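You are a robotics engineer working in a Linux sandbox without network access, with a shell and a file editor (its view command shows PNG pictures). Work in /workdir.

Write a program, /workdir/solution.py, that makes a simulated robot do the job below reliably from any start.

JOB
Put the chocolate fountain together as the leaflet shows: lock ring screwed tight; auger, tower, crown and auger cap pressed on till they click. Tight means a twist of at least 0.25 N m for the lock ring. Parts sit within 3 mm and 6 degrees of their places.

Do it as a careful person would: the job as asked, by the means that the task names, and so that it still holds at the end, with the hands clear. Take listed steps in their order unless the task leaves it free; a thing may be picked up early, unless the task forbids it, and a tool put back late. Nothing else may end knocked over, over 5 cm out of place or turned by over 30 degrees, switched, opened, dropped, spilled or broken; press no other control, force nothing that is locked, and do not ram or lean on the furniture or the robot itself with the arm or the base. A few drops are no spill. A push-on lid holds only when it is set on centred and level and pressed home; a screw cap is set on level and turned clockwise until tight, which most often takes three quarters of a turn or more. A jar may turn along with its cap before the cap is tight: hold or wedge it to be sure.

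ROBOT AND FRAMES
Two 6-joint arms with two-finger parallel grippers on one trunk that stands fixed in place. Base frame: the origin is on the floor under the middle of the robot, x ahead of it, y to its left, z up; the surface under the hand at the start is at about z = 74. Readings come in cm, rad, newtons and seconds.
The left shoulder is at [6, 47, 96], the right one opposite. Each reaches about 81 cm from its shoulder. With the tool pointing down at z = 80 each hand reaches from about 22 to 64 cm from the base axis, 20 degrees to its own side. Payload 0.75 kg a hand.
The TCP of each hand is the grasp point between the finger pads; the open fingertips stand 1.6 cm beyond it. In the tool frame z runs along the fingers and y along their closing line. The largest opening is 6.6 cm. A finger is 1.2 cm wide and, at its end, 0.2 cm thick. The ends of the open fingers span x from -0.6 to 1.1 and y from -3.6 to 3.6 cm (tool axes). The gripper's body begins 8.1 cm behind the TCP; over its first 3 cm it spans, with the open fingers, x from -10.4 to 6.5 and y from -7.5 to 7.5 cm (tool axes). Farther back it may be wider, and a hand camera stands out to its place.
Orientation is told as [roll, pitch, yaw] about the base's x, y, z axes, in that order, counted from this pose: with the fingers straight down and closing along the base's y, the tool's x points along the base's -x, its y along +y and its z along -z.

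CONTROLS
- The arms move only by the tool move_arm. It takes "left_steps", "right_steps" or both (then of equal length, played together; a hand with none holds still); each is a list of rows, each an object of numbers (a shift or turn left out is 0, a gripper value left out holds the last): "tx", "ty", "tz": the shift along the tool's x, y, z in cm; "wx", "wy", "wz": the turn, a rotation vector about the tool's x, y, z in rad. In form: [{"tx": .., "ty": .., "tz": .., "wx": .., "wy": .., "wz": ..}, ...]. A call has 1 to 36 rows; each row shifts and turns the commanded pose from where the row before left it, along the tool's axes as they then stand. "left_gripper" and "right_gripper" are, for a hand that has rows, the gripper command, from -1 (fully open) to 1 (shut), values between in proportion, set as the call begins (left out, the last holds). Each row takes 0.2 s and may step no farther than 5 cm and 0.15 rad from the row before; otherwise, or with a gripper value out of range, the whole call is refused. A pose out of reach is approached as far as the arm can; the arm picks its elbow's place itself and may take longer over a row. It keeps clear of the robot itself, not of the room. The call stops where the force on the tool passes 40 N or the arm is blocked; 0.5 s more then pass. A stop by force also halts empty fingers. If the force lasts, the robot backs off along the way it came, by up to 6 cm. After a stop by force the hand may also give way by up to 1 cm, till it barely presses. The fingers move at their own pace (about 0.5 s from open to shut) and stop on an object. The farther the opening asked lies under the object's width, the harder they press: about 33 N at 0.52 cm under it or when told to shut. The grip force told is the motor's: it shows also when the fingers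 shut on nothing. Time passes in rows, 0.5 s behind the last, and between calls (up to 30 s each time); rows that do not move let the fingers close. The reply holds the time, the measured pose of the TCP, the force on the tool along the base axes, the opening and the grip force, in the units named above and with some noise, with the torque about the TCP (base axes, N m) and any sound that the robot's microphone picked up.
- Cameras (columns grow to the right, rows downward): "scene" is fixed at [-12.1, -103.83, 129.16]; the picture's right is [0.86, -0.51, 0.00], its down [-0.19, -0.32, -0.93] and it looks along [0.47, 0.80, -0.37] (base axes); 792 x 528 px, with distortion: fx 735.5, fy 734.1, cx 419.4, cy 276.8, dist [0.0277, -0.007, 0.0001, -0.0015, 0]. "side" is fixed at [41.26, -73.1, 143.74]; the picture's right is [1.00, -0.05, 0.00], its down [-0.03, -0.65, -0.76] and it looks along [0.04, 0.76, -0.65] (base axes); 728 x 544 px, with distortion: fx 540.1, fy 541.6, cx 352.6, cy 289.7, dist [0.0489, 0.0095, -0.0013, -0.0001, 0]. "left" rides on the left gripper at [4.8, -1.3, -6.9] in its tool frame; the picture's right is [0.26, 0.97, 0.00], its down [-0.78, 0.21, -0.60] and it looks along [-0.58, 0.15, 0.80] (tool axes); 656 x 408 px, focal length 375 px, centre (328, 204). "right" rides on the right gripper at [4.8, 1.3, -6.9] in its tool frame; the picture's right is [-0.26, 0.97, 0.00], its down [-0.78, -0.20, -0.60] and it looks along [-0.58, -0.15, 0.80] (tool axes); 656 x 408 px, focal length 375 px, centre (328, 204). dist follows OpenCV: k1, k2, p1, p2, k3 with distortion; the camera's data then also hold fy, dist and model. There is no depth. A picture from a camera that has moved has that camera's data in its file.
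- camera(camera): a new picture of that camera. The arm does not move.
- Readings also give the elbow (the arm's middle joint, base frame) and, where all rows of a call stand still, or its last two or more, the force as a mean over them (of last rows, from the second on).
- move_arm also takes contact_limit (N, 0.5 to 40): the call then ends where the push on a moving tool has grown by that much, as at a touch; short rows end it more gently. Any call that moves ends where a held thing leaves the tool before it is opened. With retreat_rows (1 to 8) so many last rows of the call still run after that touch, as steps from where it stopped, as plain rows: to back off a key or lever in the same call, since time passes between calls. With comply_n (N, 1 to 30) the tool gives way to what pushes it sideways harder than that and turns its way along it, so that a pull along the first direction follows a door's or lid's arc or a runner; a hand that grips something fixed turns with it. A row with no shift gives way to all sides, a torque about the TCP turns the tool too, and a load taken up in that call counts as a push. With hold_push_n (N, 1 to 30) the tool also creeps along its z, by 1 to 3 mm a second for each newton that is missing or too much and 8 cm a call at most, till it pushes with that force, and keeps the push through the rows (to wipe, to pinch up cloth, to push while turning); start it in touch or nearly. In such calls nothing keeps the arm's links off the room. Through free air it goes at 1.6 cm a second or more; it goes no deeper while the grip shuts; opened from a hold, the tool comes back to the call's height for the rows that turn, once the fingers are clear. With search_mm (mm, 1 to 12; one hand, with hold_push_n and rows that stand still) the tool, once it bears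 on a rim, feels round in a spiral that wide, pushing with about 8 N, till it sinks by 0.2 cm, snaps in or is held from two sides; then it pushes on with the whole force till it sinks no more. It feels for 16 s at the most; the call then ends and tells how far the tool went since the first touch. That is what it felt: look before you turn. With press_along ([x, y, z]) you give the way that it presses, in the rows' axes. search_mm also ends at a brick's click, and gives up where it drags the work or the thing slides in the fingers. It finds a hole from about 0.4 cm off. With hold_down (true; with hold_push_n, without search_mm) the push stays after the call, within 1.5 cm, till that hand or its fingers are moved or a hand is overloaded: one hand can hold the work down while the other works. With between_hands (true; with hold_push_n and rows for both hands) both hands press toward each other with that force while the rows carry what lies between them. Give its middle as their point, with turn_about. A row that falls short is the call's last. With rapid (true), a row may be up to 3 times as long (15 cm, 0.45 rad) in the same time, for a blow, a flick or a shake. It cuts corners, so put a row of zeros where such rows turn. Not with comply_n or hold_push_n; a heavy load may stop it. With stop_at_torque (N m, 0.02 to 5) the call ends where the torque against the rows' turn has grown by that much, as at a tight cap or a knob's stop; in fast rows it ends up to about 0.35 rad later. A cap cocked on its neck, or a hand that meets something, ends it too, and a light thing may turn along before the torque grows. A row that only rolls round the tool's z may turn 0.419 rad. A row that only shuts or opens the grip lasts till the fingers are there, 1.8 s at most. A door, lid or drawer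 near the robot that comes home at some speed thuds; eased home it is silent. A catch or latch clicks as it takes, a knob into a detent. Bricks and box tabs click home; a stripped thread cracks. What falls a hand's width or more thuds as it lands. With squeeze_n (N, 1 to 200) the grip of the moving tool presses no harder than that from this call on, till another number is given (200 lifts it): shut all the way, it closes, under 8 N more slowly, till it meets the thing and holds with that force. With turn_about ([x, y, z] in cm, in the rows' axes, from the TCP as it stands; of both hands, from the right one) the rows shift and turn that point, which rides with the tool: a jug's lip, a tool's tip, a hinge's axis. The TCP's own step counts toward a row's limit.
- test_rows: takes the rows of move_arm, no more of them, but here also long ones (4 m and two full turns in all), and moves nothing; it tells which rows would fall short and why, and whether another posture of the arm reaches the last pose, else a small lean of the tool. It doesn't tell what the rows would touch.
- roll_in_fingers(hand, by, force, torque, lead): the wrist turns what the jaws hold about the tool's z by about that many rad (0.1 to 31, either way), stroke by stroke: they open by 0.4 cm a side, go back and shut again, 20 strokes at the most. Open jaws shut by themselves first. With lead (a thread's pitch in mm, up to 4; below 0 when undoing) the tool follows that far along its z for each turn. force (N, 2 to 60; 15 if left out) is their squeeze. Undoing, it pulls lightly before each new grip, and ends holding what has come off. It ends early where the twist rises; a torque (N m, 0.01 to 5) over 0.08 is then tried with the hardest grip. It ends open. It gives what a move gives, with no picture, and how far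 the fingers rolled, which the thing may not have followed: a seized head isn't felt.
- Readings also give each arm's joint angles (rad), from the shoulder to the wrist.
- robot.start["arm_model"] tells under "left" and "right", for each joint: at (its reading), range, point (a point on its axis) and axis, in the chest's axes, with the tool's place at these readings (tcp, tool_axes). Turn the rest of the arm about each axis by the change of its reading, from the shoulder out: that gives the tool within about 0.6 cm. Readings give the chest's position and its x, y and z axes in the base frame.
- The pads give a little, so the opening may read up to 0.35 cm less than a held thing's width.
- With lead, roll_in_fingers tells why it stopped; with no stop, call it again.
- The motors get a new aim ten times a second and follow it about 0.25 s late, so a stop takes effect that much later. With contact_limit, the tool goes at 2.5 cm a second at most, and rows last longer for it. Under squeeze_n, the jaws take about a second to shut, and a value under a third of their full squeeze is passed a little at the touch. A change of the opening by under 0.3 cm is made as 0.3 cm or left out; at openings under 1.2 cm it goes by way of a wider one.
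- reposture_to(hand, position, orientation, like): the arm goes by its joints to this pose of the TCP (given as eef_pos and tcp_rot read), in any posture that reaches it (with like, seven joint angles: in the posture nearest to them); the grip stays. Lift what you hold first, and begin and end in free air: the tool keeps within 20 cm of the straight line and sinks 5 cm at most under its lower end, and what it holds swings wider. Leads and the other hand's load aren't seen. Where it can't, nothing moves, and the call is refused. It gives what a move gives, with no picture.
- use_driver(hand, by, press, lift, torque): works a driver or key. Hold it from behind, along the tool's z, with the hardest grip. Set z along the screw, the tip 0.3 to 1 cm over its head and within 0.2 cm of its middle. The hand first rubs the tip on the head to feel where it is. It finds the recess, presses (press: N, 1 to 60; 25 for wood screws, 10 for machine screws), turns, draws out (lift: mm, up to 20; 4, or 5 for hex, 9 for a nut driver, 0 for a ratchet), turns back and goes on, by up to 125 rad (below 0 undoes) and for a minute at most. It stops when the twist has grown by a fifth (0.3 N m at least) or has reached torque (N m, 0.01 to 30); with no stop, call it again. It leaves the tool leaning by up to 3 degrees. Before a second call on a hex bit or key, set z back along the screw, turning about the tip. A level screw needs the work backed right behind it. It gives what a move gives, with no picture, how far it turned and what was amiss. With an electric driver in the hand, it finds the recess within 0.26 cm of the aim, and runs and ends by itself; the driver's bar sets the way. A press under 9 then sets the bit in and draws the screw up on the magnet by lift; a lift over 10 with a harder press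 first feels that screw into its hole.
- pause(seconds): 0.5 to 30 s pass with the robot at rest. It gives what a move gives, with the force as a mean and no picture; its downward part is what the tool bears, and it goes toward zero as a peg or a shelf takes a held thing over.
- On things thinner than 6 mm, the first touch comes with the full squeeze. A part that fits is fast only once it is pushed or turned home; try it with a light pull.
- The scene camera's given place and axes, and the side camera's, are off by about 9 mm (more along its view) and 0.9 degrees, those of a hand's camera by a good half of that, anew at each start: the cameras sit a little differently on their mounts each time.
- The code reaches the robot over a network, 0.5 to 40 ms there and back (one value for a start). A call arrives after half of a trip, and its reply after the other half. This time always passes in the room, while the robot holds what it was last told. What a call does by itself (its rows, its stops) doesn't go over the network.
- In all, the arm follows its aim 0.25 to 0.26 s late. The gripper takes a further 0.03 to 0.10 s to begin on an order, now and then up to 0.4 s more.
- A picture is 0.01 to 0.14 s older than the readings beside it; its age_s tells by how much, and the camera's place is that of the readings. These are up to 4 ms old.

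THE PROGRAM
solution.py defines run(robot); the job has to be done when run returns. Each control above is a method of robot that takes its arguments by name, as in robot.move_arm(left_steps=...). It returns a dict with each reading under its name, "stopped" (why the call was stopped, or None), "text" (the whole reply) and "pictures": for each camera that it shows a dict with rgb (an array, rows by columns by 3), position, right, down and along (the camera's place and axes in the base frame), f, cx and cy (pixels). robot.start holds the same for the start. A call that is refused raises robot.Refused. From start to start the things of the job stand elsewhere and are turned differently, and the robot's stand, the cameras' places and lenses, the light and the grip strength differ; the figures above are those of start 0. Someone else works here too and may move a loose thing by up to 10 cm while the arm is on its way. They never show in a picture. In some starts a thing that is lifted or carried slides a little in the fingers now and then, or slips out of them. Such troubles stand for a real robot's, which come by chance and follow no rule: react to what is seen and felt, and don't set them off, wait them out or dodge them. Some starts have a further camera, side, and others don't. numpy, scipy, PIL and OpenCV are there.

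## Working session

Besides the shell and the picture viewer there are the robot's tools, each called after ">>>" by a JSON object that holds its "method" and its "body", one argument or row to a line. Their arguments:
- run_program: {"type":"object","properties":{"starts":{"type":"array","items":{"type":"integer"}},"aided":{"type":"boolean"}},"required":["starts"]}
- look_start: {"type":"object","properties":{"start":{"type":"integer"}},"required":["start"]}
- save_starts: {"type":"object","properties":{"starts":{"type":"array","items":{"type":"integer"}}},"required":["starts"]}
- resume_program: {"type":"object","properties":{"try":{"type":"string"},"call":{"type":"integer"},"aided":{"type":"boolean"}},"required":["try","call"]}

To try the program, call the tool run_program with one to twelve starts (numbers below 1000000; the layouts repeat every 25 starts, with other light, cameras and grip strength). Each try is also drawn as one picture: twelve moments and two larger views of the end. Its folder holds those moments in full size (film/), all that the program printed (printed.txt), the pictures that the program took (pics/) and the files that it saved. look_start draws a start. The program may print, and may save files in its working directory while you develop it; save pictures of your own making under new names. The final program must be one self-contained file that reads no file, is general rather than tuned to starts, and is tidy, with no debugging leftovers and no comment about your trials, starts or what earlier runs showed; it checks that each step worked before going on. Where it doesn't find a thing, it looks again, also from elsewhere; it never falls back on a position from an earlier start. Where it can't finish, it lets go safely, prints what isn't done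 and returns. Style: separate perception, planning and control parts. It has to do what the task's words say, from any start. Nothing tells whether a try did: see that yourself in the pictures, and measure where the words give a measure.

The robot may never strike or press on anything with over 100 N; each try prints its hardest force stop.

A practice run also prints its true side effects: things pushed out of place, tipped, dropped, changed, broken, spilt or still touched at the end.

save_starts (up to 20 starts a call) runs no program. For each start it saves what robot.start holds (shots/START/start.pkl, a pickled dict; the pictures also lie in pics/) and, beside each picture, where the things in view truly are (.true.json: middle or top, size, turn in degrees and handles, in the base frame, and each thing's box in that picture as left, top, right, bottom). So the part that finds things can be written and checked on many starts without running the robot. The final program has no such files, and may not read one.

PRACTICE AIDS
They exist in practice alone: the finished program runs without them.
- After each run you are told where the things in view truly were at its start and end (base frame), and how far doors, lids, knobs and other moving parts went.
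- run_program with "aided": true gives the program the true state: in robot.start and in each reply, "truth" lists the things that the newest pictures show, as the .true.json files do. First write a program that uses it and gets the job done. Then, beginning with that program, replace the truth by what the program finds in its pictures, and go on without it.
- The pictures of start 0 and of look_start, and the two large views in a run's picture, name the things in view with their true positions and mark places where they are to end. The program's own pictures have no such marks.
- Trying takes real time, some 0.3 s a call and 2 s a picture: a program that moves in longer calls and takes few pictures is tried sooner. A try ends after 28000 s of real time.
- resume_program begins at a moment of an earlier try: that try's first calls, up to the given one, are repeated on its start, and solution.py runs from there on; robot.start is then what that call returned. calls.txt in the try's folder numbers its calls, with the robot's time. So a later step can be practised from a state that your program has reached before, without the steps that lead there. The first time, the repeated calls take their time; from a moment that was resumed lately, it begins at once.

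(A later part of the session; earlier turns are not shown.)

>>> {"method": "run_program", "body": {
  "starts": [0,1,2,3,4,5,6,7,8,10,11,13]
}}

```text
start 0: the program ran to its end; ended at 9 s after 10 calls; force stops 0; side effects: none; picture: runs/008_start0/film.png
truly, at the start (base frame, cm): fountain base middle [46.5, 5.0, 79.0], turned -90.0 degrees; fountain basin middle [39.7, 26.5, 76.0], turned -85.0 degrees; sealing ring middle [65.2, 22.1, 74.4], turned 129.0 degrees; large tier middle [36.8, -15.9, 75.8], turned 98.0 degrees; medium tier middle [52.9, -12.1, 75.5], turned -83.0 degrees; small tier middle [33.9, -33.1, 75.3], turned -45.0 degrees; lock ring middle [47.6, 48.0, 74.7], turned -170.0 degrees; auger middle [61.3, 36.9, 82.8], turned 74.0 degrees; fountain tower middle [46.5, -34.2, 76.2], turned -166.0 degrees; fountain crown middle [65.4, -32.5, 75.3], turned -178.0 degrees; auger cap middle [53.7, 20.4, 74.9], turned 37.0 degrees; auger block middle [61.3, 36.9, 74.9], turned -106.0 degrees
truly, at the end (base frame, cm): fountain base middle [46.5, 5.0, 79.0], turned -90.0 degrees; fountain basin middle [39.7, 26.5, 76.0], turned -85.0 degrees; sealing ring middle [65.2, 22.1, 74.4], turned 129.0 degrees; large tier middle [36.8, -15.9, 75.8], turned 98.0 degrees; medium tier middle [52.9, -12.1, 75.5], turned -83.0 degrees; small tier middle [33.9, -33.1, 75.3], turned -45.0 degrees; lock ring middle [47.6, 48.0, 74.7], turned -170.0 degrees; auger middle [61.3, 36.9, 82.8], turned 74.0 degrees; fountain tower middle [46.5, -34.2, 76.2], turned -166.0 degrees; fountain crown middle [65.4, -32.5, 75.3], turned -178.0 degrees; auger cap middle [53.7, 20.4, 74.9], turned 37.0 degrees; basket slat middle [43.5, -45.7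, 76.4], turned 0.0 degrees; basket slat middle [43.5, -48.9, 76.4], turned 0.0 degrees; basket slat middle [43.5, -52.1, 76.4], turned 0.0 degrees; slat block middle [43.5, -50.5, 74.9], turned -90.0 degrees; basket slat middle [43.5, -55.3, 76.4], turned 0.0 degrees
Traceback (most recent call last):
  File "solution.py", line 1118, in run
    try: main(Recorder(robot))
         ~~~~^^^^^^^^^^^^^^^^^
  File "solution.py", line 1134, in main
    q=at(h,*v); arm.swing(q); log('lag',np.degrees(q-arm.q)); views.append(rig.view(h))
  File "solution.py", line 1129, in at
    def at(h,x,y,a,t): return min(rig.model.postures(h,frame([x,y,106],leaning(a*DEG,t*DEG))),key=lambda q:-q[4])
                              ~~~^^^^^^^^^^^^^^^^^^^^^^^^^^^^^^^^^^^^^^^^^^^^^^^^^^^^^^^^^^^^^^^^^^^^^^^^^^^^^^^^
ValueError: min() iterable argument is empty

start 1: the program ran to its end; ended at 9 s after 10 calls; force stops 0; side effects: none; picture: runs/008_start1/film.png
truly, at the start (base frame, cm): fountain base middle [34.7, 3.9, 79.0], turned -29.0 degrees; fountain basin middle [36.3, 26.0, 76.0], turned 172.0 degrees; sealing ring middle [62.3, 9.8, 74.4], turned 117.0 degrees; large tier middle [33.8, -17.9, 75.8], turned 97.0 degrees; medium tier middle [58.3, -13.4, 75.5], turned 66.0 degrees; small tier middle [39.9, -36.0, 75.3], turned 72.0 degrees; lock ring middle [72.8, 30.7, 74.7], turned 33.0 degrees; auger middle [51.5, 33.3, 82.8], turned 93.0 degrees; fountain tower middle [49.5, -22.1, 76.2], turned 157.0 degrees; fountain crown middle [51.6, 1.3, 75.3], turned -87.0 degrees; auger cap middle [59.9, 42.9, 74.9], turned -64.0 degrees; auger block middle [51.5, 33.3, 74.9], turned -87.0 degrees
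truly, at the end (base frame, cm): fountain base middle [34.7, 3.9, 79.0], turned -29.0 degrees; fountain basin middle [36.3, 26.0, 76.0], turned 172.0 degrees; sealing ring middle [62.3, 9.8, 74.4], turned 117.0 degrees; large tier middle [33.8, -17.9, 75.8], turned 97.0 degrees; medium tier middle [58.3, -13.4, 75.5], turned 66.0 degrees; small tier middle [39.9, -36.0, 75.3], turned 72.0 degrees; lock ring middle [72.8, 30.7, 74.7], turned 33.0 degrees; auger middle [51.5, 33.3, 82.8], turned 93.0 degrees; fountain tower middle [49.5, -22.1, 76.2], turned 157.0 degrees; fountain crown middle [51.6, 1.3, 75.3], turned -87.0 degrees; auger cap middle [59.9, 42.9, 74.9], turned -64.0 degrees; basket slat middle [43.5, -45.7, 76.4], turned 0.0 degrees; basket slat middle [43.5, -48.9, 76.4], turned 0.0 degrees; basket slat middle [43.5, -52.1, 76.4], turned 0.0 degrees; auger block middle [51.5, 33.3, 74.9], turned -87.0 degrees; slat block middle [43.5, -50.5, 74.9], turned -90.0 degrees
Traceback (most recent call last):
  File "solution.py", line 1118, in run
    try: main(Recorder(robot))
         ~~~~^^^^^^^^^^^^^^^^^
  File "solution.py", line 1134, in main
    q=at(h,*v); arm.swing(q); log('lag',np.degrees(q-arm.q)); views.append(rig.view(h))
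  File "solution.py", line 1129, in at
    def at(h,x,y,a,t): return min(rig.model.postures(h,frame([x,y,106],leaning(a*DEG,t*DEG))),key=lambda q:-q[4])
                              ~~~^^^^^^^^^^^^^^^^^^^^^^^^^^^^^^^^^^^^^^^^^^^^^^^^^^^^^^^^^^^^^^^^^^^^^^^^^^^^^^^^
ValueError: min() iterable argument is empty

start 2: the program ran to its end; ended at 8 s after 10 calls; force stops 0; side effects: none; picture: runs/008_start2/film.png
truly, at the start (base frame, cm): fountain base middle [50.9, 5.9, 79.0], turned -73.0 degrees; fountain basin middle [35.6, 42.9, 76.0], turned 106.0 degrees; sealing ring middle [61.5, 29.4, 74.4], turned 16.0 degrees; large tier middle [32.0, -18.6, 75.8], turned -5.0 degrees; medium tier middle [49.9, -22.0, 75.5], turned 55.0 degrees; small tier middle [33.7, -32.8, 75.3], turned -150.0 degrees; lock ring middle [51.9, 30.4, 74.7], turned 143.0 degrees; auger middle [51.2, 41.9, 82.8], turned 85.0 degrees; fountain tower middle [64.9, -39.4, 76.2], turned 144.0 degrees; fountain crown middle [34.0, 5.7, 75.3], turned 24.0 degrees; auger cap middle [48.4, 20.0, 74.9], turned 36.0 degrees; auger block middle [51.2, 41.9, 74.9], turned -95.0 degrees
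truly, at the end (base frame, cm): fountain base middle [50.9, 5.9, 79.0], turned -73.0 degrees; fountain basin middle [35.6, 42.9, 76.0], turned 106.0 degrees; sealing ring middle [61.5, 29.4, 74.4], turned 16.0 degrees; large tier middle [32.0, -18.6, 75.8], turned -5.0 degrees; medium tier middle [49.9, -22.0, 75.5], turned 55.0 degrees; small tier middle [33.7, -32.8, 75.3], turned -150.0 degrees; lock ring middle [51.9, 30.4, 74.7], turned 143.0 degrees; auger middle [51.2, 41.9, 82.8], turned 85.0 degrees; fountain tower middle [64.9, -39.4, 76.2], turned 144.0 degrees; fountain crown middle [34.0, 5.7, 75.3], turned 24.0 degrees; auger cap middle [48.4, 20.0, 74.9], turned 36.0 degrees; basket slat middle [43.5, -45.7, 76.4], turned 0.0 degrees; basket slat middle [43.5, -48.9, 76.4], turned 0.0 degrees; basket slat middle [43.5, -52.1, 76.4], turned 0.0 degrees; slat block middle [43.5, -50.5, 74.9], turned -90.0 degrees; basket slat middle [43.5, -55.3, 76.4], turned 0.0 degrees
Traceback (most recent call last):
  File "solution.py", line 1118, in run
    try: main(Recorder(robot))
         ~~~~^^^^^^^^^^^^^^^^^
  File "solution.py", line 1134, in main
    q=at(h,*v); arm.swing(q); log('lag',np.degrees(q-arm.q)); views.append(rig.view(h))
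  File "solution.py", line 1129, in at
    def at(h,x,y,a,t): return min(rig.model.postures(h,frame([x,y,106],leaning(a*DEG,t*DEG))),key=lambda q:-q[4])
                              ~~~^^^^^^^^^^^^^^^^^^^^^^^^^^^^^^^^^^^^^^^^^^^^^^^^^^^^^^^^^^^^^^^^^^^^^^^^^^^^^^^^
ValueError: min() iterable argument is empty

start 3: the program ran to its end; ended at 9 s after 10 calls; force stops 0; side effects: none; picture: runs/008_start3/film.png
truly, at the start (base frame, cm): fountain base middle [46.3, 9.4, 79.0], turned -84.0 degrees; fountain basin middle [38.5, 28.0, 76.0], turned 90.0 degrees; sealing ring middle [59.3, 38.1, 74.4], turned -131.0 degrees; large tier middle [37.8, -15.6, 75.8], turned 70.0 degrees; medium tier middle [55.7, -8.1, 75.5], turned 0.0 degrees; small tier middle [36.9, -30.9, 75.3], turned -16.0 degrees; lock ring middle [59.0, 24.4, 74.7], turned 101.0 degrees; auger middle [39.4, 45.1, 82.8], turned 72.0 degrees; fountain tower middle [50.5, -30.5, 76.2], turned -176.0 degrees; fountain crown middle [72.3, -21.2, 75.3], turned 43.0 degrees; auger cap middle [48.1, 50.3, 74.9], turned 69.0 degrees; auger block middle [39.4, 45.1, 74.9], turned -108.0 degrees
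truly, at the end (base frame, cm): fountain base middle [46.3, 9.4, 79.0], turned -84.0 degrees; fountain basin middle [38.5, 28.0, 76.0], turned 90.0 degrees; sealing ring middle [59.3, 38.1, 74.4], turned -131.0 degrees; large tier middle [37.8, -15.6, 75.8], turned 70.0 degrees; medium tier middle [55.7, -8.1, 75.5], turned 0.0 degrees; small tier middle [36.9, -30.9, 75.3], turned -16.0 degrees; lock ring middle [59.0, 24.4, 74.7], turned 101.0 degrees; auger middle [39.4, 45.1, 82.8], turned 72.0 degrees; fountain tower middle [50.5, -30.5, 76.2], turned -176.0 degrees; fountain crown middle [72.3, -21.2, 75.3], turned 43.0 degrees; auger cap middle [48.1, 50.3, 74.9], turned 69.0 degrees; basket slat middle [43.5, -45.7, 76.4], turned 0.0 degrees; basket slat middle [43.5, -48.9, 76.4], turned 0.0 degrees; basket slat middle [43.5, -52.1, 76.4], turned 0.0 degrees; slat block middle [43.5, -50.5, 74.9], turned -90.0 degrees; basket slat middle [43.5, -55.3, 76.4], turned 0.0 degrees
Traceback (most recent call last):
  File "solution.py", line 1118, in run
    try: main(Recorder(robot))
         ~~~~^^^^^^^^^^^^^^^^^
  File "solution.py", line 1134, in main
    q=at(h,*v); arm.swing(q); log('lag',np.degrees(q-arm.q)); views.append(rig.view(h))
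  File "solution.py", line 1129, in at
    def at(h,x,y,a,t): return min(rig.model.postures(h,frame([x,y,106],leaning(a*DEG,t*DEG))),key=lambda q:-q[4])
                              ~~~^^^^^^^^^^^^^^^^^^^^^^^^^^^^^^^^^^^^^^^^^^^^^^^^^^^^^^^^^^^^^^^^^^^^^^^^^^^^^^^^
ValueError: min() iterable argument is empty

start 4: the program ran to its end; ended at 9 s after 10 calls; force stops 0; side effects: none; picture: runs/008_start4/film.png
truly, at the start (base frame, cm): fountain base middle [38.0, 5.5, 79.0], turned -49.0 degrees; fountain basin middle [36.9, 29.4, 76.0], turned 87.0 degrees; sealing ring middle [69.3, 25.7, 74.4], turned 39.0 degrees; large tier middle [36.4, -14.0, 75.8], turned 88.0 degrees; medium tier middle [59.8, -7.2, 75.5], turned 95.0 degrees; small tier middle [48.5, -27.4, 75.3], turned 11.0 degrees; lock ring middle [63.0, 7.7, 74.7], turned 53.0 degrees; auger middle [55.4, 42.5, 82.8], turned 70.0 degrees; fountain tower middle [62.1, -32.7, 76.2], turned -73.0 degrees; fountain crown middle [35.0, -26.8, 75.3], turned 60.0 degrees; auger cap middle [53.0, 24.3, 74.9], turned 31.0 degrees; basket slat middle [43.5, -45.7, 76.4], turned 0.0 degrees
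truly, at the end (base frame, cm): fountain base middle [38.0, 5.5, 79.0], turned -49.0 degrees; fountain basin middle [36.9, 29.4, 76.0], turned 87.0 degrees; sealing ring middle [69.3, 25.7, 74.4], turned 39.0 degrees; large tier middle [36.4, -14.0, 75.8], turned 88.0 degrees; medium tier middle [59.8, -7.2, 75.5], turned 95.0 degrees; small tier middle [48.5, -27.4, 75.3], turned 11.0 degrees; lock ring middle [63.0, 7.7, 74.7], turned 53.0 degrees; auger middle [55.4, 42.5, 82.8], turned 70.0 degrees; fountain tower middle [62.1, -32.7, 76.2], turned -73.0 degrees; fountain crown middle [35.0, -26.8, 75.3], turned 60.0 degrees; auger cap middle [53.0, 24.3, 74.9], turned 31.0 degrees; basket slat middle [43.5, -45.7, 76.4], turned 0.0 degrees; basket slat middle [43.5, -48.9, 76.4], turned 0.0 degrees; basket slat middle [43.5, -52.1, 76.4], turned 0.0 degrees; slat block middle [43.5, -50.5, 74.9], turned -90.0 degrees; basket slat middle [43.5, -55.3, 76.4], turned 0.0 degrees
Traceback (most recent call last):
  File "solution.py", line 1118, in run
    try: main(Recorder(robot))
         ~~~~^^^^^^^^^^^^^^^^^
  File "solution.py", line 1134, in main
    q=at(h,*v); arm.swing(q); log('lag',np.degrees(q-arm.q)); views.append(rig.view(h))
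  File "solution.py", line 1129, in at
    def at(h,x,y,a,t): return min(rig.model.postures(h,frame([x,y,106],leaning(a*DEG,t*DEG))),key=lambda q:-q[4])
                              ~~~^^^^^^^^^^^^^^^^^^^^^^^^^^^^^^^^^^^^^^^^^^^^^^^^^^^^^^^^^^^^^^^^^^^^^^^^^^^^^^^^
ValueError: min() iterable argument is empty

start 5: the program ran to its end; ended at 9 s after 10 calls; force stops 0; side effects: none; picture: runs/008_start5/film.png
truly, at the start (base frame, cm): fountain base middle [38.4, 12.5, 79.0], turned 105.0 degrees; fountain basin middle [36.8, 37.6, 76.0], turned 99.0 degrees; sealing ring middle [48.9, 58.2, 74.4], turned 177.0 degrees; large tier middle [37.0, -8.2, 75.8], turned 97.0 degrees; medium tier middle [60.1, -13.6, 75.5], turned -48.0 degrees; small tier middle [32.2, -31.9, 75.3], turned -102.0 degrees; lock ring middle [31.0, 53.0, 74.7], turned -132.0 degrees; auger middle [52.5, 39.9, 82.8], turned 53.0 degrees; fountain tower middle [54.5, -33.7, 76.2], turned 3.0 degrees; fountain crown middle [34.7, -21.5, 75.3], turned -105.0 degrees; auger cap middle [50.5, 51.1, 74.9], turned 17.0 degrees; auger block middle [52.5, 39.9, 74.9], turned -127.0 degrees; fountain leaflet middle [73.9, 20.8, 87.3], turned -81.0 degrees
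truly, at the end (base frame, cm): fountain base middle [38.4, 12.5, 79.0], turned 105.0 degrees; fountain basin middle [36.8, 37.6, 76.0], turned 99.0 degrees; sealing ring middle [48.9, 58.2, 74.4], turned 177.0 degrees; large tier middle [37.0, -8.2, 75.8], turned 97.0 degrees; medium tier middle [60.1, -13.6, 75.5], turned -48.0 degrees; small tier middle [32.2, -31.9, 75.3], turned -102.0 degrees; lock ring middle [31.0, 53.0, 74.7], turned -132.0 degrees; auger middle [52.5, 39.9, 82.8], turned 53.0 degrees; fountain tower middle [54.5, -33.7, 76.2], turned 3.0 degrees; fountain crown middle [34.7, -21.5, 75.3], turned -105.0 degrees; auger cap middle [50.5, 51.1, 74.9], turned 17.0 degrees; basket slat middle [43.5, -40.7, 76.4], turned 0.0 degrees; basket slat middle [43.5, -43.9, 76.4], turned 0.0 degrees; basket slat middle [43.5, -47.1, 76.4], turned 0.0 degrees; basket slat middle [43.5, -50.3, 76.4], turned 0.0 degrees; slat block middle [43.5, -45.5, 74.9], turned -90.0 degrees
Traceback (most recent call last):
  File "solution.py", line 1118, in run
    try: main(Recorder(robot))
         ~~~~^^^^^^^^^^^^^^^^^
  File "solution.py", line 1134, in main
    q=at(h,*v); arm.swing(q); log('lag',np.degrees(q-arm.q)); views.append(rig.view(h))
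  File "solution.py", line 1129, in at
    def at(h,x,y,a,t): return min(rig.model.postures(h,frame([x,y,106],leaning(a*DEG,t*DEG))),key=lambda q:-q[4])
                              ~~~^^^^^^^^^^^^^^^^^^^^^^^^^^^^^^^^^^^^^^^^^^^^^^^^^^^^^^^^^^^^^^^^^^^^^^^^^^^^^^^^
ValueError: min() iterable argument is empty

start 6: the program ran to its end; ended at 9 s after 10 calls; force stops 0; side effects: none; picture: runs/008_start6/film.png
truly, at the start (base frame, cm): fountain base middle [47.0, 7.0, 79.0], turned -136.0 degrees; fountain basin middle [36.9, 31.9, 76.0], turned 83.0 degrees; sealing ring middle [71.8, 35.3, 74.4], turned -30.0 degrees; large tier middle [30.8, -19.3, 75.8], turned 10.0 degrees; medium tier middle [58.1, -12.6, 75.5], turned -3.0 degrees; small tier middle [31.9, -35.5, 75.3], turned 80.0 degrees; lock ring middle [52.5, 23.9, 74.7], turned -146.0 degrees; auger middle [52.8, 45.7, 82.8], turned 80.0 degrees; fountain tower middle [49.1, -33.0, 76.2], turned 28.0 degrees; fountain crown middle [62.8, -26.1, 75.3], turned 66.0 degrees; auger cap middle [61.7, 35.2, 74.9], turned 45.0 degrees; auger block middle [52.8, 45.7, 74.9], turned -100.0 degrees
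truly, at the end (base frame, cm): fountain base middle [47.0, 7.0, 79.0], turned -136.0 degrees; fountain basin middle [36.9, 31.9, 76.0], turned 83.0 degrees; sealing ring middle [71.8, 35.3, 74.4], turned -30.0 degrees; large tier middle [30.8, -19.3, 75.8], turned 10.0 degrees; medium tier middle [58.1, -12.6, 75.5], turned -3.0 degrees; small tier middle [31.9, -35.5, 75.3], turned 80.0 degrees; lock ring middle [52.5, 23.9, 74.7], turned -146.0 degrees; auger middle [52.8, 45.7, 82.8], turned 80.0 degrees; fountain tower middle [49.1, -33.0, 76.2], turned 28.0 degrees; fountain crown middle [62.8, -26.1, 75.3], turned 66.0 degrees; auger cap middle [61.7, 35.2, 74.9], turned 45.0 degrees; basket slat middle [43.5, -45.7, 76.4], turned 0.0 degrees; basket slat middle [43.5, -48.9, 76.4], turned 0.0 degrees; basket slat middle [43.5, -52.1, 76.4], turned 0.0 degrees; slat block middle [43.5, -50.5, 74.9], turned -90.0 degrees; basket slat middle [43.5, -55.3, 76.4], turned 0.0 degrees
Traceback (most recent call last):
  File "solution.py", line 1118, in run
    try: main(Recorder(robot))
         ~~~~^^^^^^^^^^^^^^^^^
  File "solution.py", line 1134, in main
    q=at(h,*v); arm.swing(q); log('lag',np.degrees(q-arm.q)); views.append(rig.view(h))
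  File "solution.py", line 1129, in at
    def at(h,x,y,a,t): return min(rig.model.postures(h,frame([x,y,106],leaning(a*DEG,t*DEG))),key=lambda q:-q[4])
                              ~~~^^^^^^^^^^^^^^^^^^^^^^^^^^^^^^^^^^^^^^^^^^^^^^^^^^^^^^^^^^^^^^^^^^^^^^^^^^^^^^^^
ValueError: min() iterable argument is empty

start 7: the program ran to its end; ended at 9 s after 10 calls; force stops 0; side effects: none; picture: runs/008_start7/film.png
truly, at the start (base frame, cm): fountain base middle [42.2, 5.5, 79.0], turned 175.0 degrees; fountain basin middle [37.9, 26.1, 76.0], turned 92.0 degrees; sealing ring middle [56.7, 9.6, 74.4], turned -48.0 degrees; large tier middle [36.4, -17.0, 75.8], turned 62.0 degrees; medium tier middle [54.3, -15.0, 75.5], turned -18.0 degrees; small tier middle [68.7, -25.0, 75.3], turned 151.0 degrees; lock ring middle [35.3, 41.1, 74.7], turned -176.0 degrees; auger middle [46.9, 45.0, 82.8], turned 64.0 degrees; fountain tower middle [39.8, -38.6, 76.2], turned 7.0 degrees; fountain crown middle [56.4, -0.2, 75.3], turned -61.0 degrees; auger cap middle [59.9, 40.4, 74.9], turned -166.0 degrees; auger block middle [46.9, 45.0, 74.9], turned -116.0 degrees; basket slat middle [43.5, -45.7, 76.4], turned 0.0 degrees; basket slat middle [43.5, -48.9, 76.4], turned 0.0 degrees
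truly, at the end (base frame, cm): fountain base middle [42.2, 5.5, 79.0], turned 175.0 degrees; fountain basin middle [37.9, 26.1, 76.0], turned 92.0 degrees; sealing ring middle [56.7, 9.6, 74.4], turned -48.0 degrees; large tier middle [36.4, -17.0, 75.8], turned 62.0 degrees; medium tier middle [54.3, -15.0, 75.5], turned -18.0 degrees; small tier middle [68.7, -25.0, 75.3], turned 151.0 degrees; lock ring middle [35.3, 41.1, 74.7], turned -176.0 degrees; auger middle [46.9, 45.0, 82.8], turned 64.0 degrees; fountain tower middle [39.8, -38.6, 76.2], turned 7.0 degrees; fountain crown middle [56.4, -0.2, 75.3], turned -61.0 degrees; auger cap middle [59.9, 40.4, 74.9], turned -166.0 degrees; basket slat middle [43.5, -45.7, 76.4], turned 0.0 degrees; basket slat middle [43.5, -48.9, 76.4], turned 0.0 degrees; basket slat middle [43.5, -52.1, 76.4], turned 0.0 degrees; slat block middle [43.5, -50.5, 74.9], turned -90.0 degrees; basket slat middle [43.5, -55.3, 76.4], turned 0.0 degrees
Traceback (most recent call last):
  File "solution.py", line 1118, in run
    try: main(Recorder(robot))
         ~~~~^^^^^^^^^^^^^^^^^
  File "solution.py", line 1134, in main
    q=at(h,*v); arm.swing(q); log('lag',np.degrees(q-arm.q)); views.append(rig.view(h))
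  File "solution.py", line 1129, in at
    def at(h,x,y,a,t): return min(rig.model.postures(h,frame([x,y,106],leaning(a*DEG,t*DEG))),key=lambda q:-q[4])
                              ~~~^^^^^^^^^^^^^^^^^^^^^^^^^^^^^^^^^^^^^^^^^^^^^^^^^^^^^^^^^^^^^^^^^^^^^^^^^^^^^^^^
ValueError: min() iterable argument is empty

start 8: the program ran to its end; ended at 9 s after 10 calls; force stops 0; side effects: none; picture: runs/008_start8/film.png
truly, at the start (base frame, cm): fountain base middle [52.5, 6.1, 79.0], turned 165.0 degrees; fountain basin middle [35.7, 43.6, 76.0], turned 105.0 degrees; sealing ring middle [32.7, 0.6, 74.4], turned 149.0 degrees; large tier middle [36.9, -13.6, 75.8], turned 177.0 degrees; medium tier middle [54.4, -13.8, 75.5], turned 35.0 degrees; small tier middle [32.8, -30.6, 75.3], turned -126.0 degrees; lock ring middle [38.0, 9.9, 74.7], turned 28.0 degrees; auger middle [51.0, 40.6, 82.8], turned 88.0 degrees; fountain tower middle [65.4, -32.3, 76.2], turned -47.0 degrees; fountain crown middle [49.3, -27.0, 75.3], turned -134.0 degrees; auger cap middle [55.8, 26.1, 74.9], turned -54.0 degrees; auger block middle [51.0, 40.6, 74.9], turned -92.0 degrees; basket slat middle [43.5, -45.7, 76.4], turned 0.0 degrees; basket slat middle [43.5, -48.9, 76.4], turned 0.0 degrees
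truly, at the end (base frame, cm): fountain base middle [52.5, 6.1, 79.0], turned 165.0 degrees; fountain basin middle [35.7, 43.6, 76.0], turned 105.0 degrees; sealing ring middle [32.7, 0.6, 74.4], turned 149.0 degrees; large tier middle [36.9, -13.6, 75.8], turned 177.0 degrees; medium tier middle [54.4, -13.8, 75.5], turned 35.0 degrees; small tier middle [32.8, -30.6, 75.3], turned -126.0 degrees; lock ring middle [38.0, 9.9, 74.7], turned 28.0 degrees; auger middle [51.0, 40.6, 82.8], turned 88.0 degrees; fountain tower middle [65.4, -32.3, 76.2], turned -47.0 degrees; fountain crown middle [49.3, -27.0, 75.3], turned -134.0 degrees; auger cap middle [55.8, 26.1, 74.9], turned -54.0 degrees; basket slat middle [43.5, -45.7, 76.4], turned 0.0 degrees; basket slat middle [43.5, -48.9, 76.4], turned 0.0 degrees; basket slat middle [43.5, -52.1, 76.4], turned 0.0 degrees; slat block middle [43.5, -50.5, 74.9], turned -90.0 degrees; basket slat middle [43.5, -55.3, 76.4], turned 0.0 degrees
Traceback (most recent call last):
  File "solution.py", line 1118, in run
    try: main(Recorder(robot))
         ~~~~^^^^^^^^^^^^^^^^^
  File "solution.py", line 1134, in main
    q=at(h,*v); arm.swing(q); log('lag',np.degrees(q-arm.q)); views.append(rig.view(h))
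  File "solution.py", line 1129, in at
    def at(h,x,y,a,t): return min(rig.model.postures(h,frame([x,y,106],leaning(a*DEG,t*DEG))),key=lambda q:-q[4])
                              ~~~^^^^^^^^^^^^^^^^^^^^^^^^^^^^^^^^^^^^^^^^^^^^^^^^^^^^^^^^^^^^^^^^^^^^^^^^^^^^^^^^
ValueError: min() iterable argument is empty

start 10: the program ran to its end; ended at 9 s after 10 calls; force stops 0; side effects: none; picture: runs/008_start10/film.png
truly, at the start (base frame, cm): fountain base middle [35.3, 7.7, 79.0], turned 136.0 degrees; fountain basin middle [36.5, 31.8, 76.0], turned 179.0 degrees; sealing ring middle [51.1, 14.2, 74.4], turned -135.0 degrees; large tier middle [35.2, -13.4, 75.8], turned 96.0 degrees; medium tier middle [56.6, -10.5, 75.5], turned 174.0 degrees; small tier middle [36.4, -35.0, 75.3], turned -137.0 degrees; lock ring middle [53.5, 3.5, 74.7], turned -149.0 degrees; auger middle [55.4, 39.4, 82.8], turned 90.0 degrees; fountain tower middle [55.1, -34.1, 76.2], turned 78.0 degrees; fountain crown middle [67.5, -26.4, 75.3], turned -133.0 degrees; auger cap middle [60.1, 12.0, 74.9], turned -177.0 degrees; auger block middle [55.4, 39.4, 74.9], turned -90.0 degrees; basket slat middle [43.5, -45.7, 76.4], turned 0.0 degrees
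truly, at the end (base frame, cm): fountain base middle [35.3, 7.7, 79.0], turned 136.0 degrees; fountain basin middle [36.5, 31.8, 76.0], turned 179.0 degrees; sealing ring middle [51.1, 14.2, 74.4], turned -135.0 degrees; large tier middle [35.2, -13.4, 75.8], turned 96.0 degrees; medium tier middle [56.6, -10.5, 75.5], turned 174.0 degrees; small tier middle [36.4, -35.0, 75.3], turned -137.0 degrees; lock ring middle [53.5, 3.5, 74.7], turned -149.0 degrees; auger middle [55.4, 39.4, 82.8], turned 90.0 degrees; fountain tower middle [55.1, -34.1, 76.2], turned 78.0 degrees; fountain crown middle [67.5, -26.4, 75.3], turned -133.0 degrees; auger cap middle [60.1, 12.0, 74.9], turned -177.0 degrees; basket slat middle [43.5, -45.7, 76.4], turned 0.0 degrees; basket slat middle [43.5, -48.9, 76.4], turned 0.0 degrees; basket slat middle [43.5, -52.1, 76.4], turned 0.0 degrees; slat block middle [43.5, -50.5, 74.9], turned -90.0 degrees; basket slat middle [43.5, -55.3, 76.4], turned 0.0 degrees
Traceback (most recent call last):
  File "solution.py", line 1118, in run
    try: main(Recorder(robot))
         ~~~~^^^^^^^^^^^^^^^^^
  File "solution.py", line 1134, in main
    q=at(h,*v); arm.swing(q); log('lag',np.degrees(q-arm.q)); views.append(rig.view(h))
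  File "solution.py", line 1129, in at
    def at(h,x,y,a,t): return min(rig.model.postures(h,frame([x,y,106],leaning(a*DEG,t*DEG))),key=lambda q:-q[4])
                              ~~~^^^^^^^^^^^^^^^^^^^^^^^^^^^^^^^^^^^^^^^^^^^^^^^^^^^^^^^^^^^^^^^^^^^^^^^^^^^^^^^^
ValueError: min() iterable argument is empty

start 11: the program ran to its end; ended at 8 s after 10 calls; force stops 0; side effects: none; picture: runs/008_start11/film.png
truly, at the start (base frame, cm): fountain base middle [53.0, 0.8, 79.0], turned 2.0 degrees; fountain basin middle [36.6, 33.7, 76.0], turned -174.0 degrees; sealing ring middle [32.3, 14.4, 74.4], turned 178.0 degrees; large tier middle [34.7, 1.6, 75.8], turned 82.0 degrees; medium tier middle [50.6, -16.2, 75.5], turned -70.0 degrees; small tier middle [42.7, -34.5, 75.3], turned 161.0 degrees; lock ring middle [51.2, 26.1, 74.7], turned -26.0 degrees; auger middle [53.2, 34.3, 82.8], turned 86.0 degrees; fountain tower middle [36.0, -20.9, 76.2], turned -112.0 degrees; fountain crown middle [59.0, -31.8, 75.3], turned 166.0 degrees; auger cap middle [53.9, 12.0, 74.9], turned -154.0 degrees; auger block middle [53.2, 34.3, 74.9], turned -94.0 degrees; basket slat middle [43.5, -45.7, 76.4], turned 0.0 degrees; fountain leaflet middle [74.2, -1.0, 87.3], turned -94.0 degrees; basket slat middle [43.5, -48.9, 76.4], turned 0.0 degrees; slat block middle [43.5, -50.5, 74.9], turned -90.0 degrees
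truly, at the end (base frame, cm): fountain base middle [53.0, 0.8, 79.0], turned 2.0 degrees; fountain basin middle [36.6, 33.7, 76.0], turned -174.0 degrees; sealing ring middle [32.3, 14.4, 74.4], turned 178.0 degrees; large tier middle [34.7, 1.6, 75.8], turned 82.0 degrees; medium tier middle [50.6, -16.2, 75.5], turned -70.0 degrees; small tier middle [42.7, -34.5, 75.3], turned 161.0 degrees; lock ring middle [51.2, 26.1, 74.7], turned -26.0 degrees; auger middle [53.2, 34.3, 82.8], turned 86.0 degrees; fountain tower middle [36.0, -20.9, 76.2], turned -112.0 degrees; fountain crown middle [59.0, -31.8, 75.3], turned 166.0 degrees; auger cap middle [53.9, 12.0, 74.9], turned -154.0 degrees; basket slat middle [43.5, -45.7, 76.4], turned 0.0 degrees; basket slat middle [43.5, -48.9, 76.4], turned 0.0 degrees; basket slat middle [43.5, -52.1, 76.4], turned 0.0 degrees; slat block middle [43.5, -50.5, 74.9], turned -90.0 degrees; basket slat middle [43.5, -55.3, 76.4], turned 0.0 degrees
Traceback (most recent call last):
  File "solution.py", line 1118, in run
    try: main(Recorder(robot))
         ~~~~^^^^^^^^^^^^^^^^^
  File "solution.py", line 1134, in main
    q=at(h,*v); arm.swing(q); log('lag',np.degrees(q-arm.q)); views.append(rig.view(h))
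  File "solution.py", line 1129, in at
    def at(h,x,y,a,t): return min(rig.model.postures(h,frame([x,y,106],leaning(a*DEG,t*DEG))),key=lambda q:-q[4])
                              ~~~^^^^^^^^^^^^^^^^^^^^^^^^^^^^^^^^^^^^^^^^^^^^^^^^^^^^^^^^^^^^^^^^^^^^^^^^^^^^^^^^
ValueError: min() iterable argument is empty

start 13: the program ran to its end; ended at 8 s after 10 calls; force stops 0; side effects: none; picture: runs/008_start13/film.png
truly, at the start (base frame, cm): fountain base middle [42.1, 5.7, 79.0], turned 57.0 degrees; fountain basin middle [36.7, 32.6, 76.0], turned -96.0 degrees; sealing ring middle [62.9, 44.7, 74.4], turned 74.0 degrees; large tier middle [34.5, -14.8, 75.8], turned 90.0 degrees; medium tier middle [50.3, -13.9, 75.5], turned 91.0 degrees; small tier middle [36.1, -32.6, 75.3], turned -157.0 degrees; lock ring middle [70.9, 33.4, 74.7], turned 150.0 degrees; auger middle [54.3, 34.8, 82.8], turned 111.0 degrees; fountain tower middle [52.1, -26.6, 76.2], turned 134.0 degrees; fountain crown middle [62.7, -39.0, 75.3], turned -99.0 degrees; auger cap middle [46.7, 49.4, 74.9], turned 60.0 degrees; auger block middle [54.3, 34.8, 74.9], turned -69.0 degrees
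truly, at the end (base frame, cm): fountain base middle [42.1, 5.7, 79.0], turned 57.0 degrees; fountain basin middle [36.7, 32.6, 76.0], turned -96.0 degrees; sealing ring middle [62.9, 44.7, 74.4], turned 74.0 degrees; large tier middle [34.5, -14.8, 75.8], turned 90.0 degrees; medium tier middle [50.3, -13.9, 75.5], turned 91.0 degrees; small tier middle [36.1, -32.6, 75.3], turned -157.0 degrees; lock ring middle [70.9, 33.4, 74.7], turned 150.0 degrees; auger middle [54.3, 34.8, 82.8], turned 111.0 degrees; fountain tower middle [52.1, -26.6, 76.2], turned 134.0 degrees; fountain crown middle [62.7, -39.0, 75.3], turned -99.0 degrees; auger cap middle [46.7, 49.4, 74.9], turned 60.0 degrees; basket slat middle [43.5, -45.7, 76.4], turned 0.0 degrees; basket slat middle [43.5, -48.9, 76.4], turned 0.0 degrees; basket slat middle [43.5, -52.1, 76.4], turned 0.0 degrees; slat block middle [43.5, -50.5, 74.9], turned -90.0 degrees; basket slat middle [43.5, -55.3, 76.4], turned 0.0 degrees
Traceback (most recent call last):
  File "solution.py", line 1118, in run
    try: main(Recorder(robot))
         ~~~~^^^^^^^^^^^^^^^^^
  File "solution.py", line 1134, in main
    q=at(h,*v); arm.swing(q); log('lag',np.degrees(q-arm.q)); views.append(rig.view(h))
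  File "solution.py", line 1129, in at
    def at(h,x,y,a,t): return min(rig.model.postures(h,frame([x,y,106],leaning(a*DEG,t*DEG))),key=lambda q:-q[4])
                              ~~~^^^^^^^^^^^^^^^^^^^^^^^^^^^^^^^^^^^^^^^^^^^^^^^^^^^^^^^^^^^^^^^^^^^^^^^^^^^^^^^^
ValueError: min() iterable argument is empty
```

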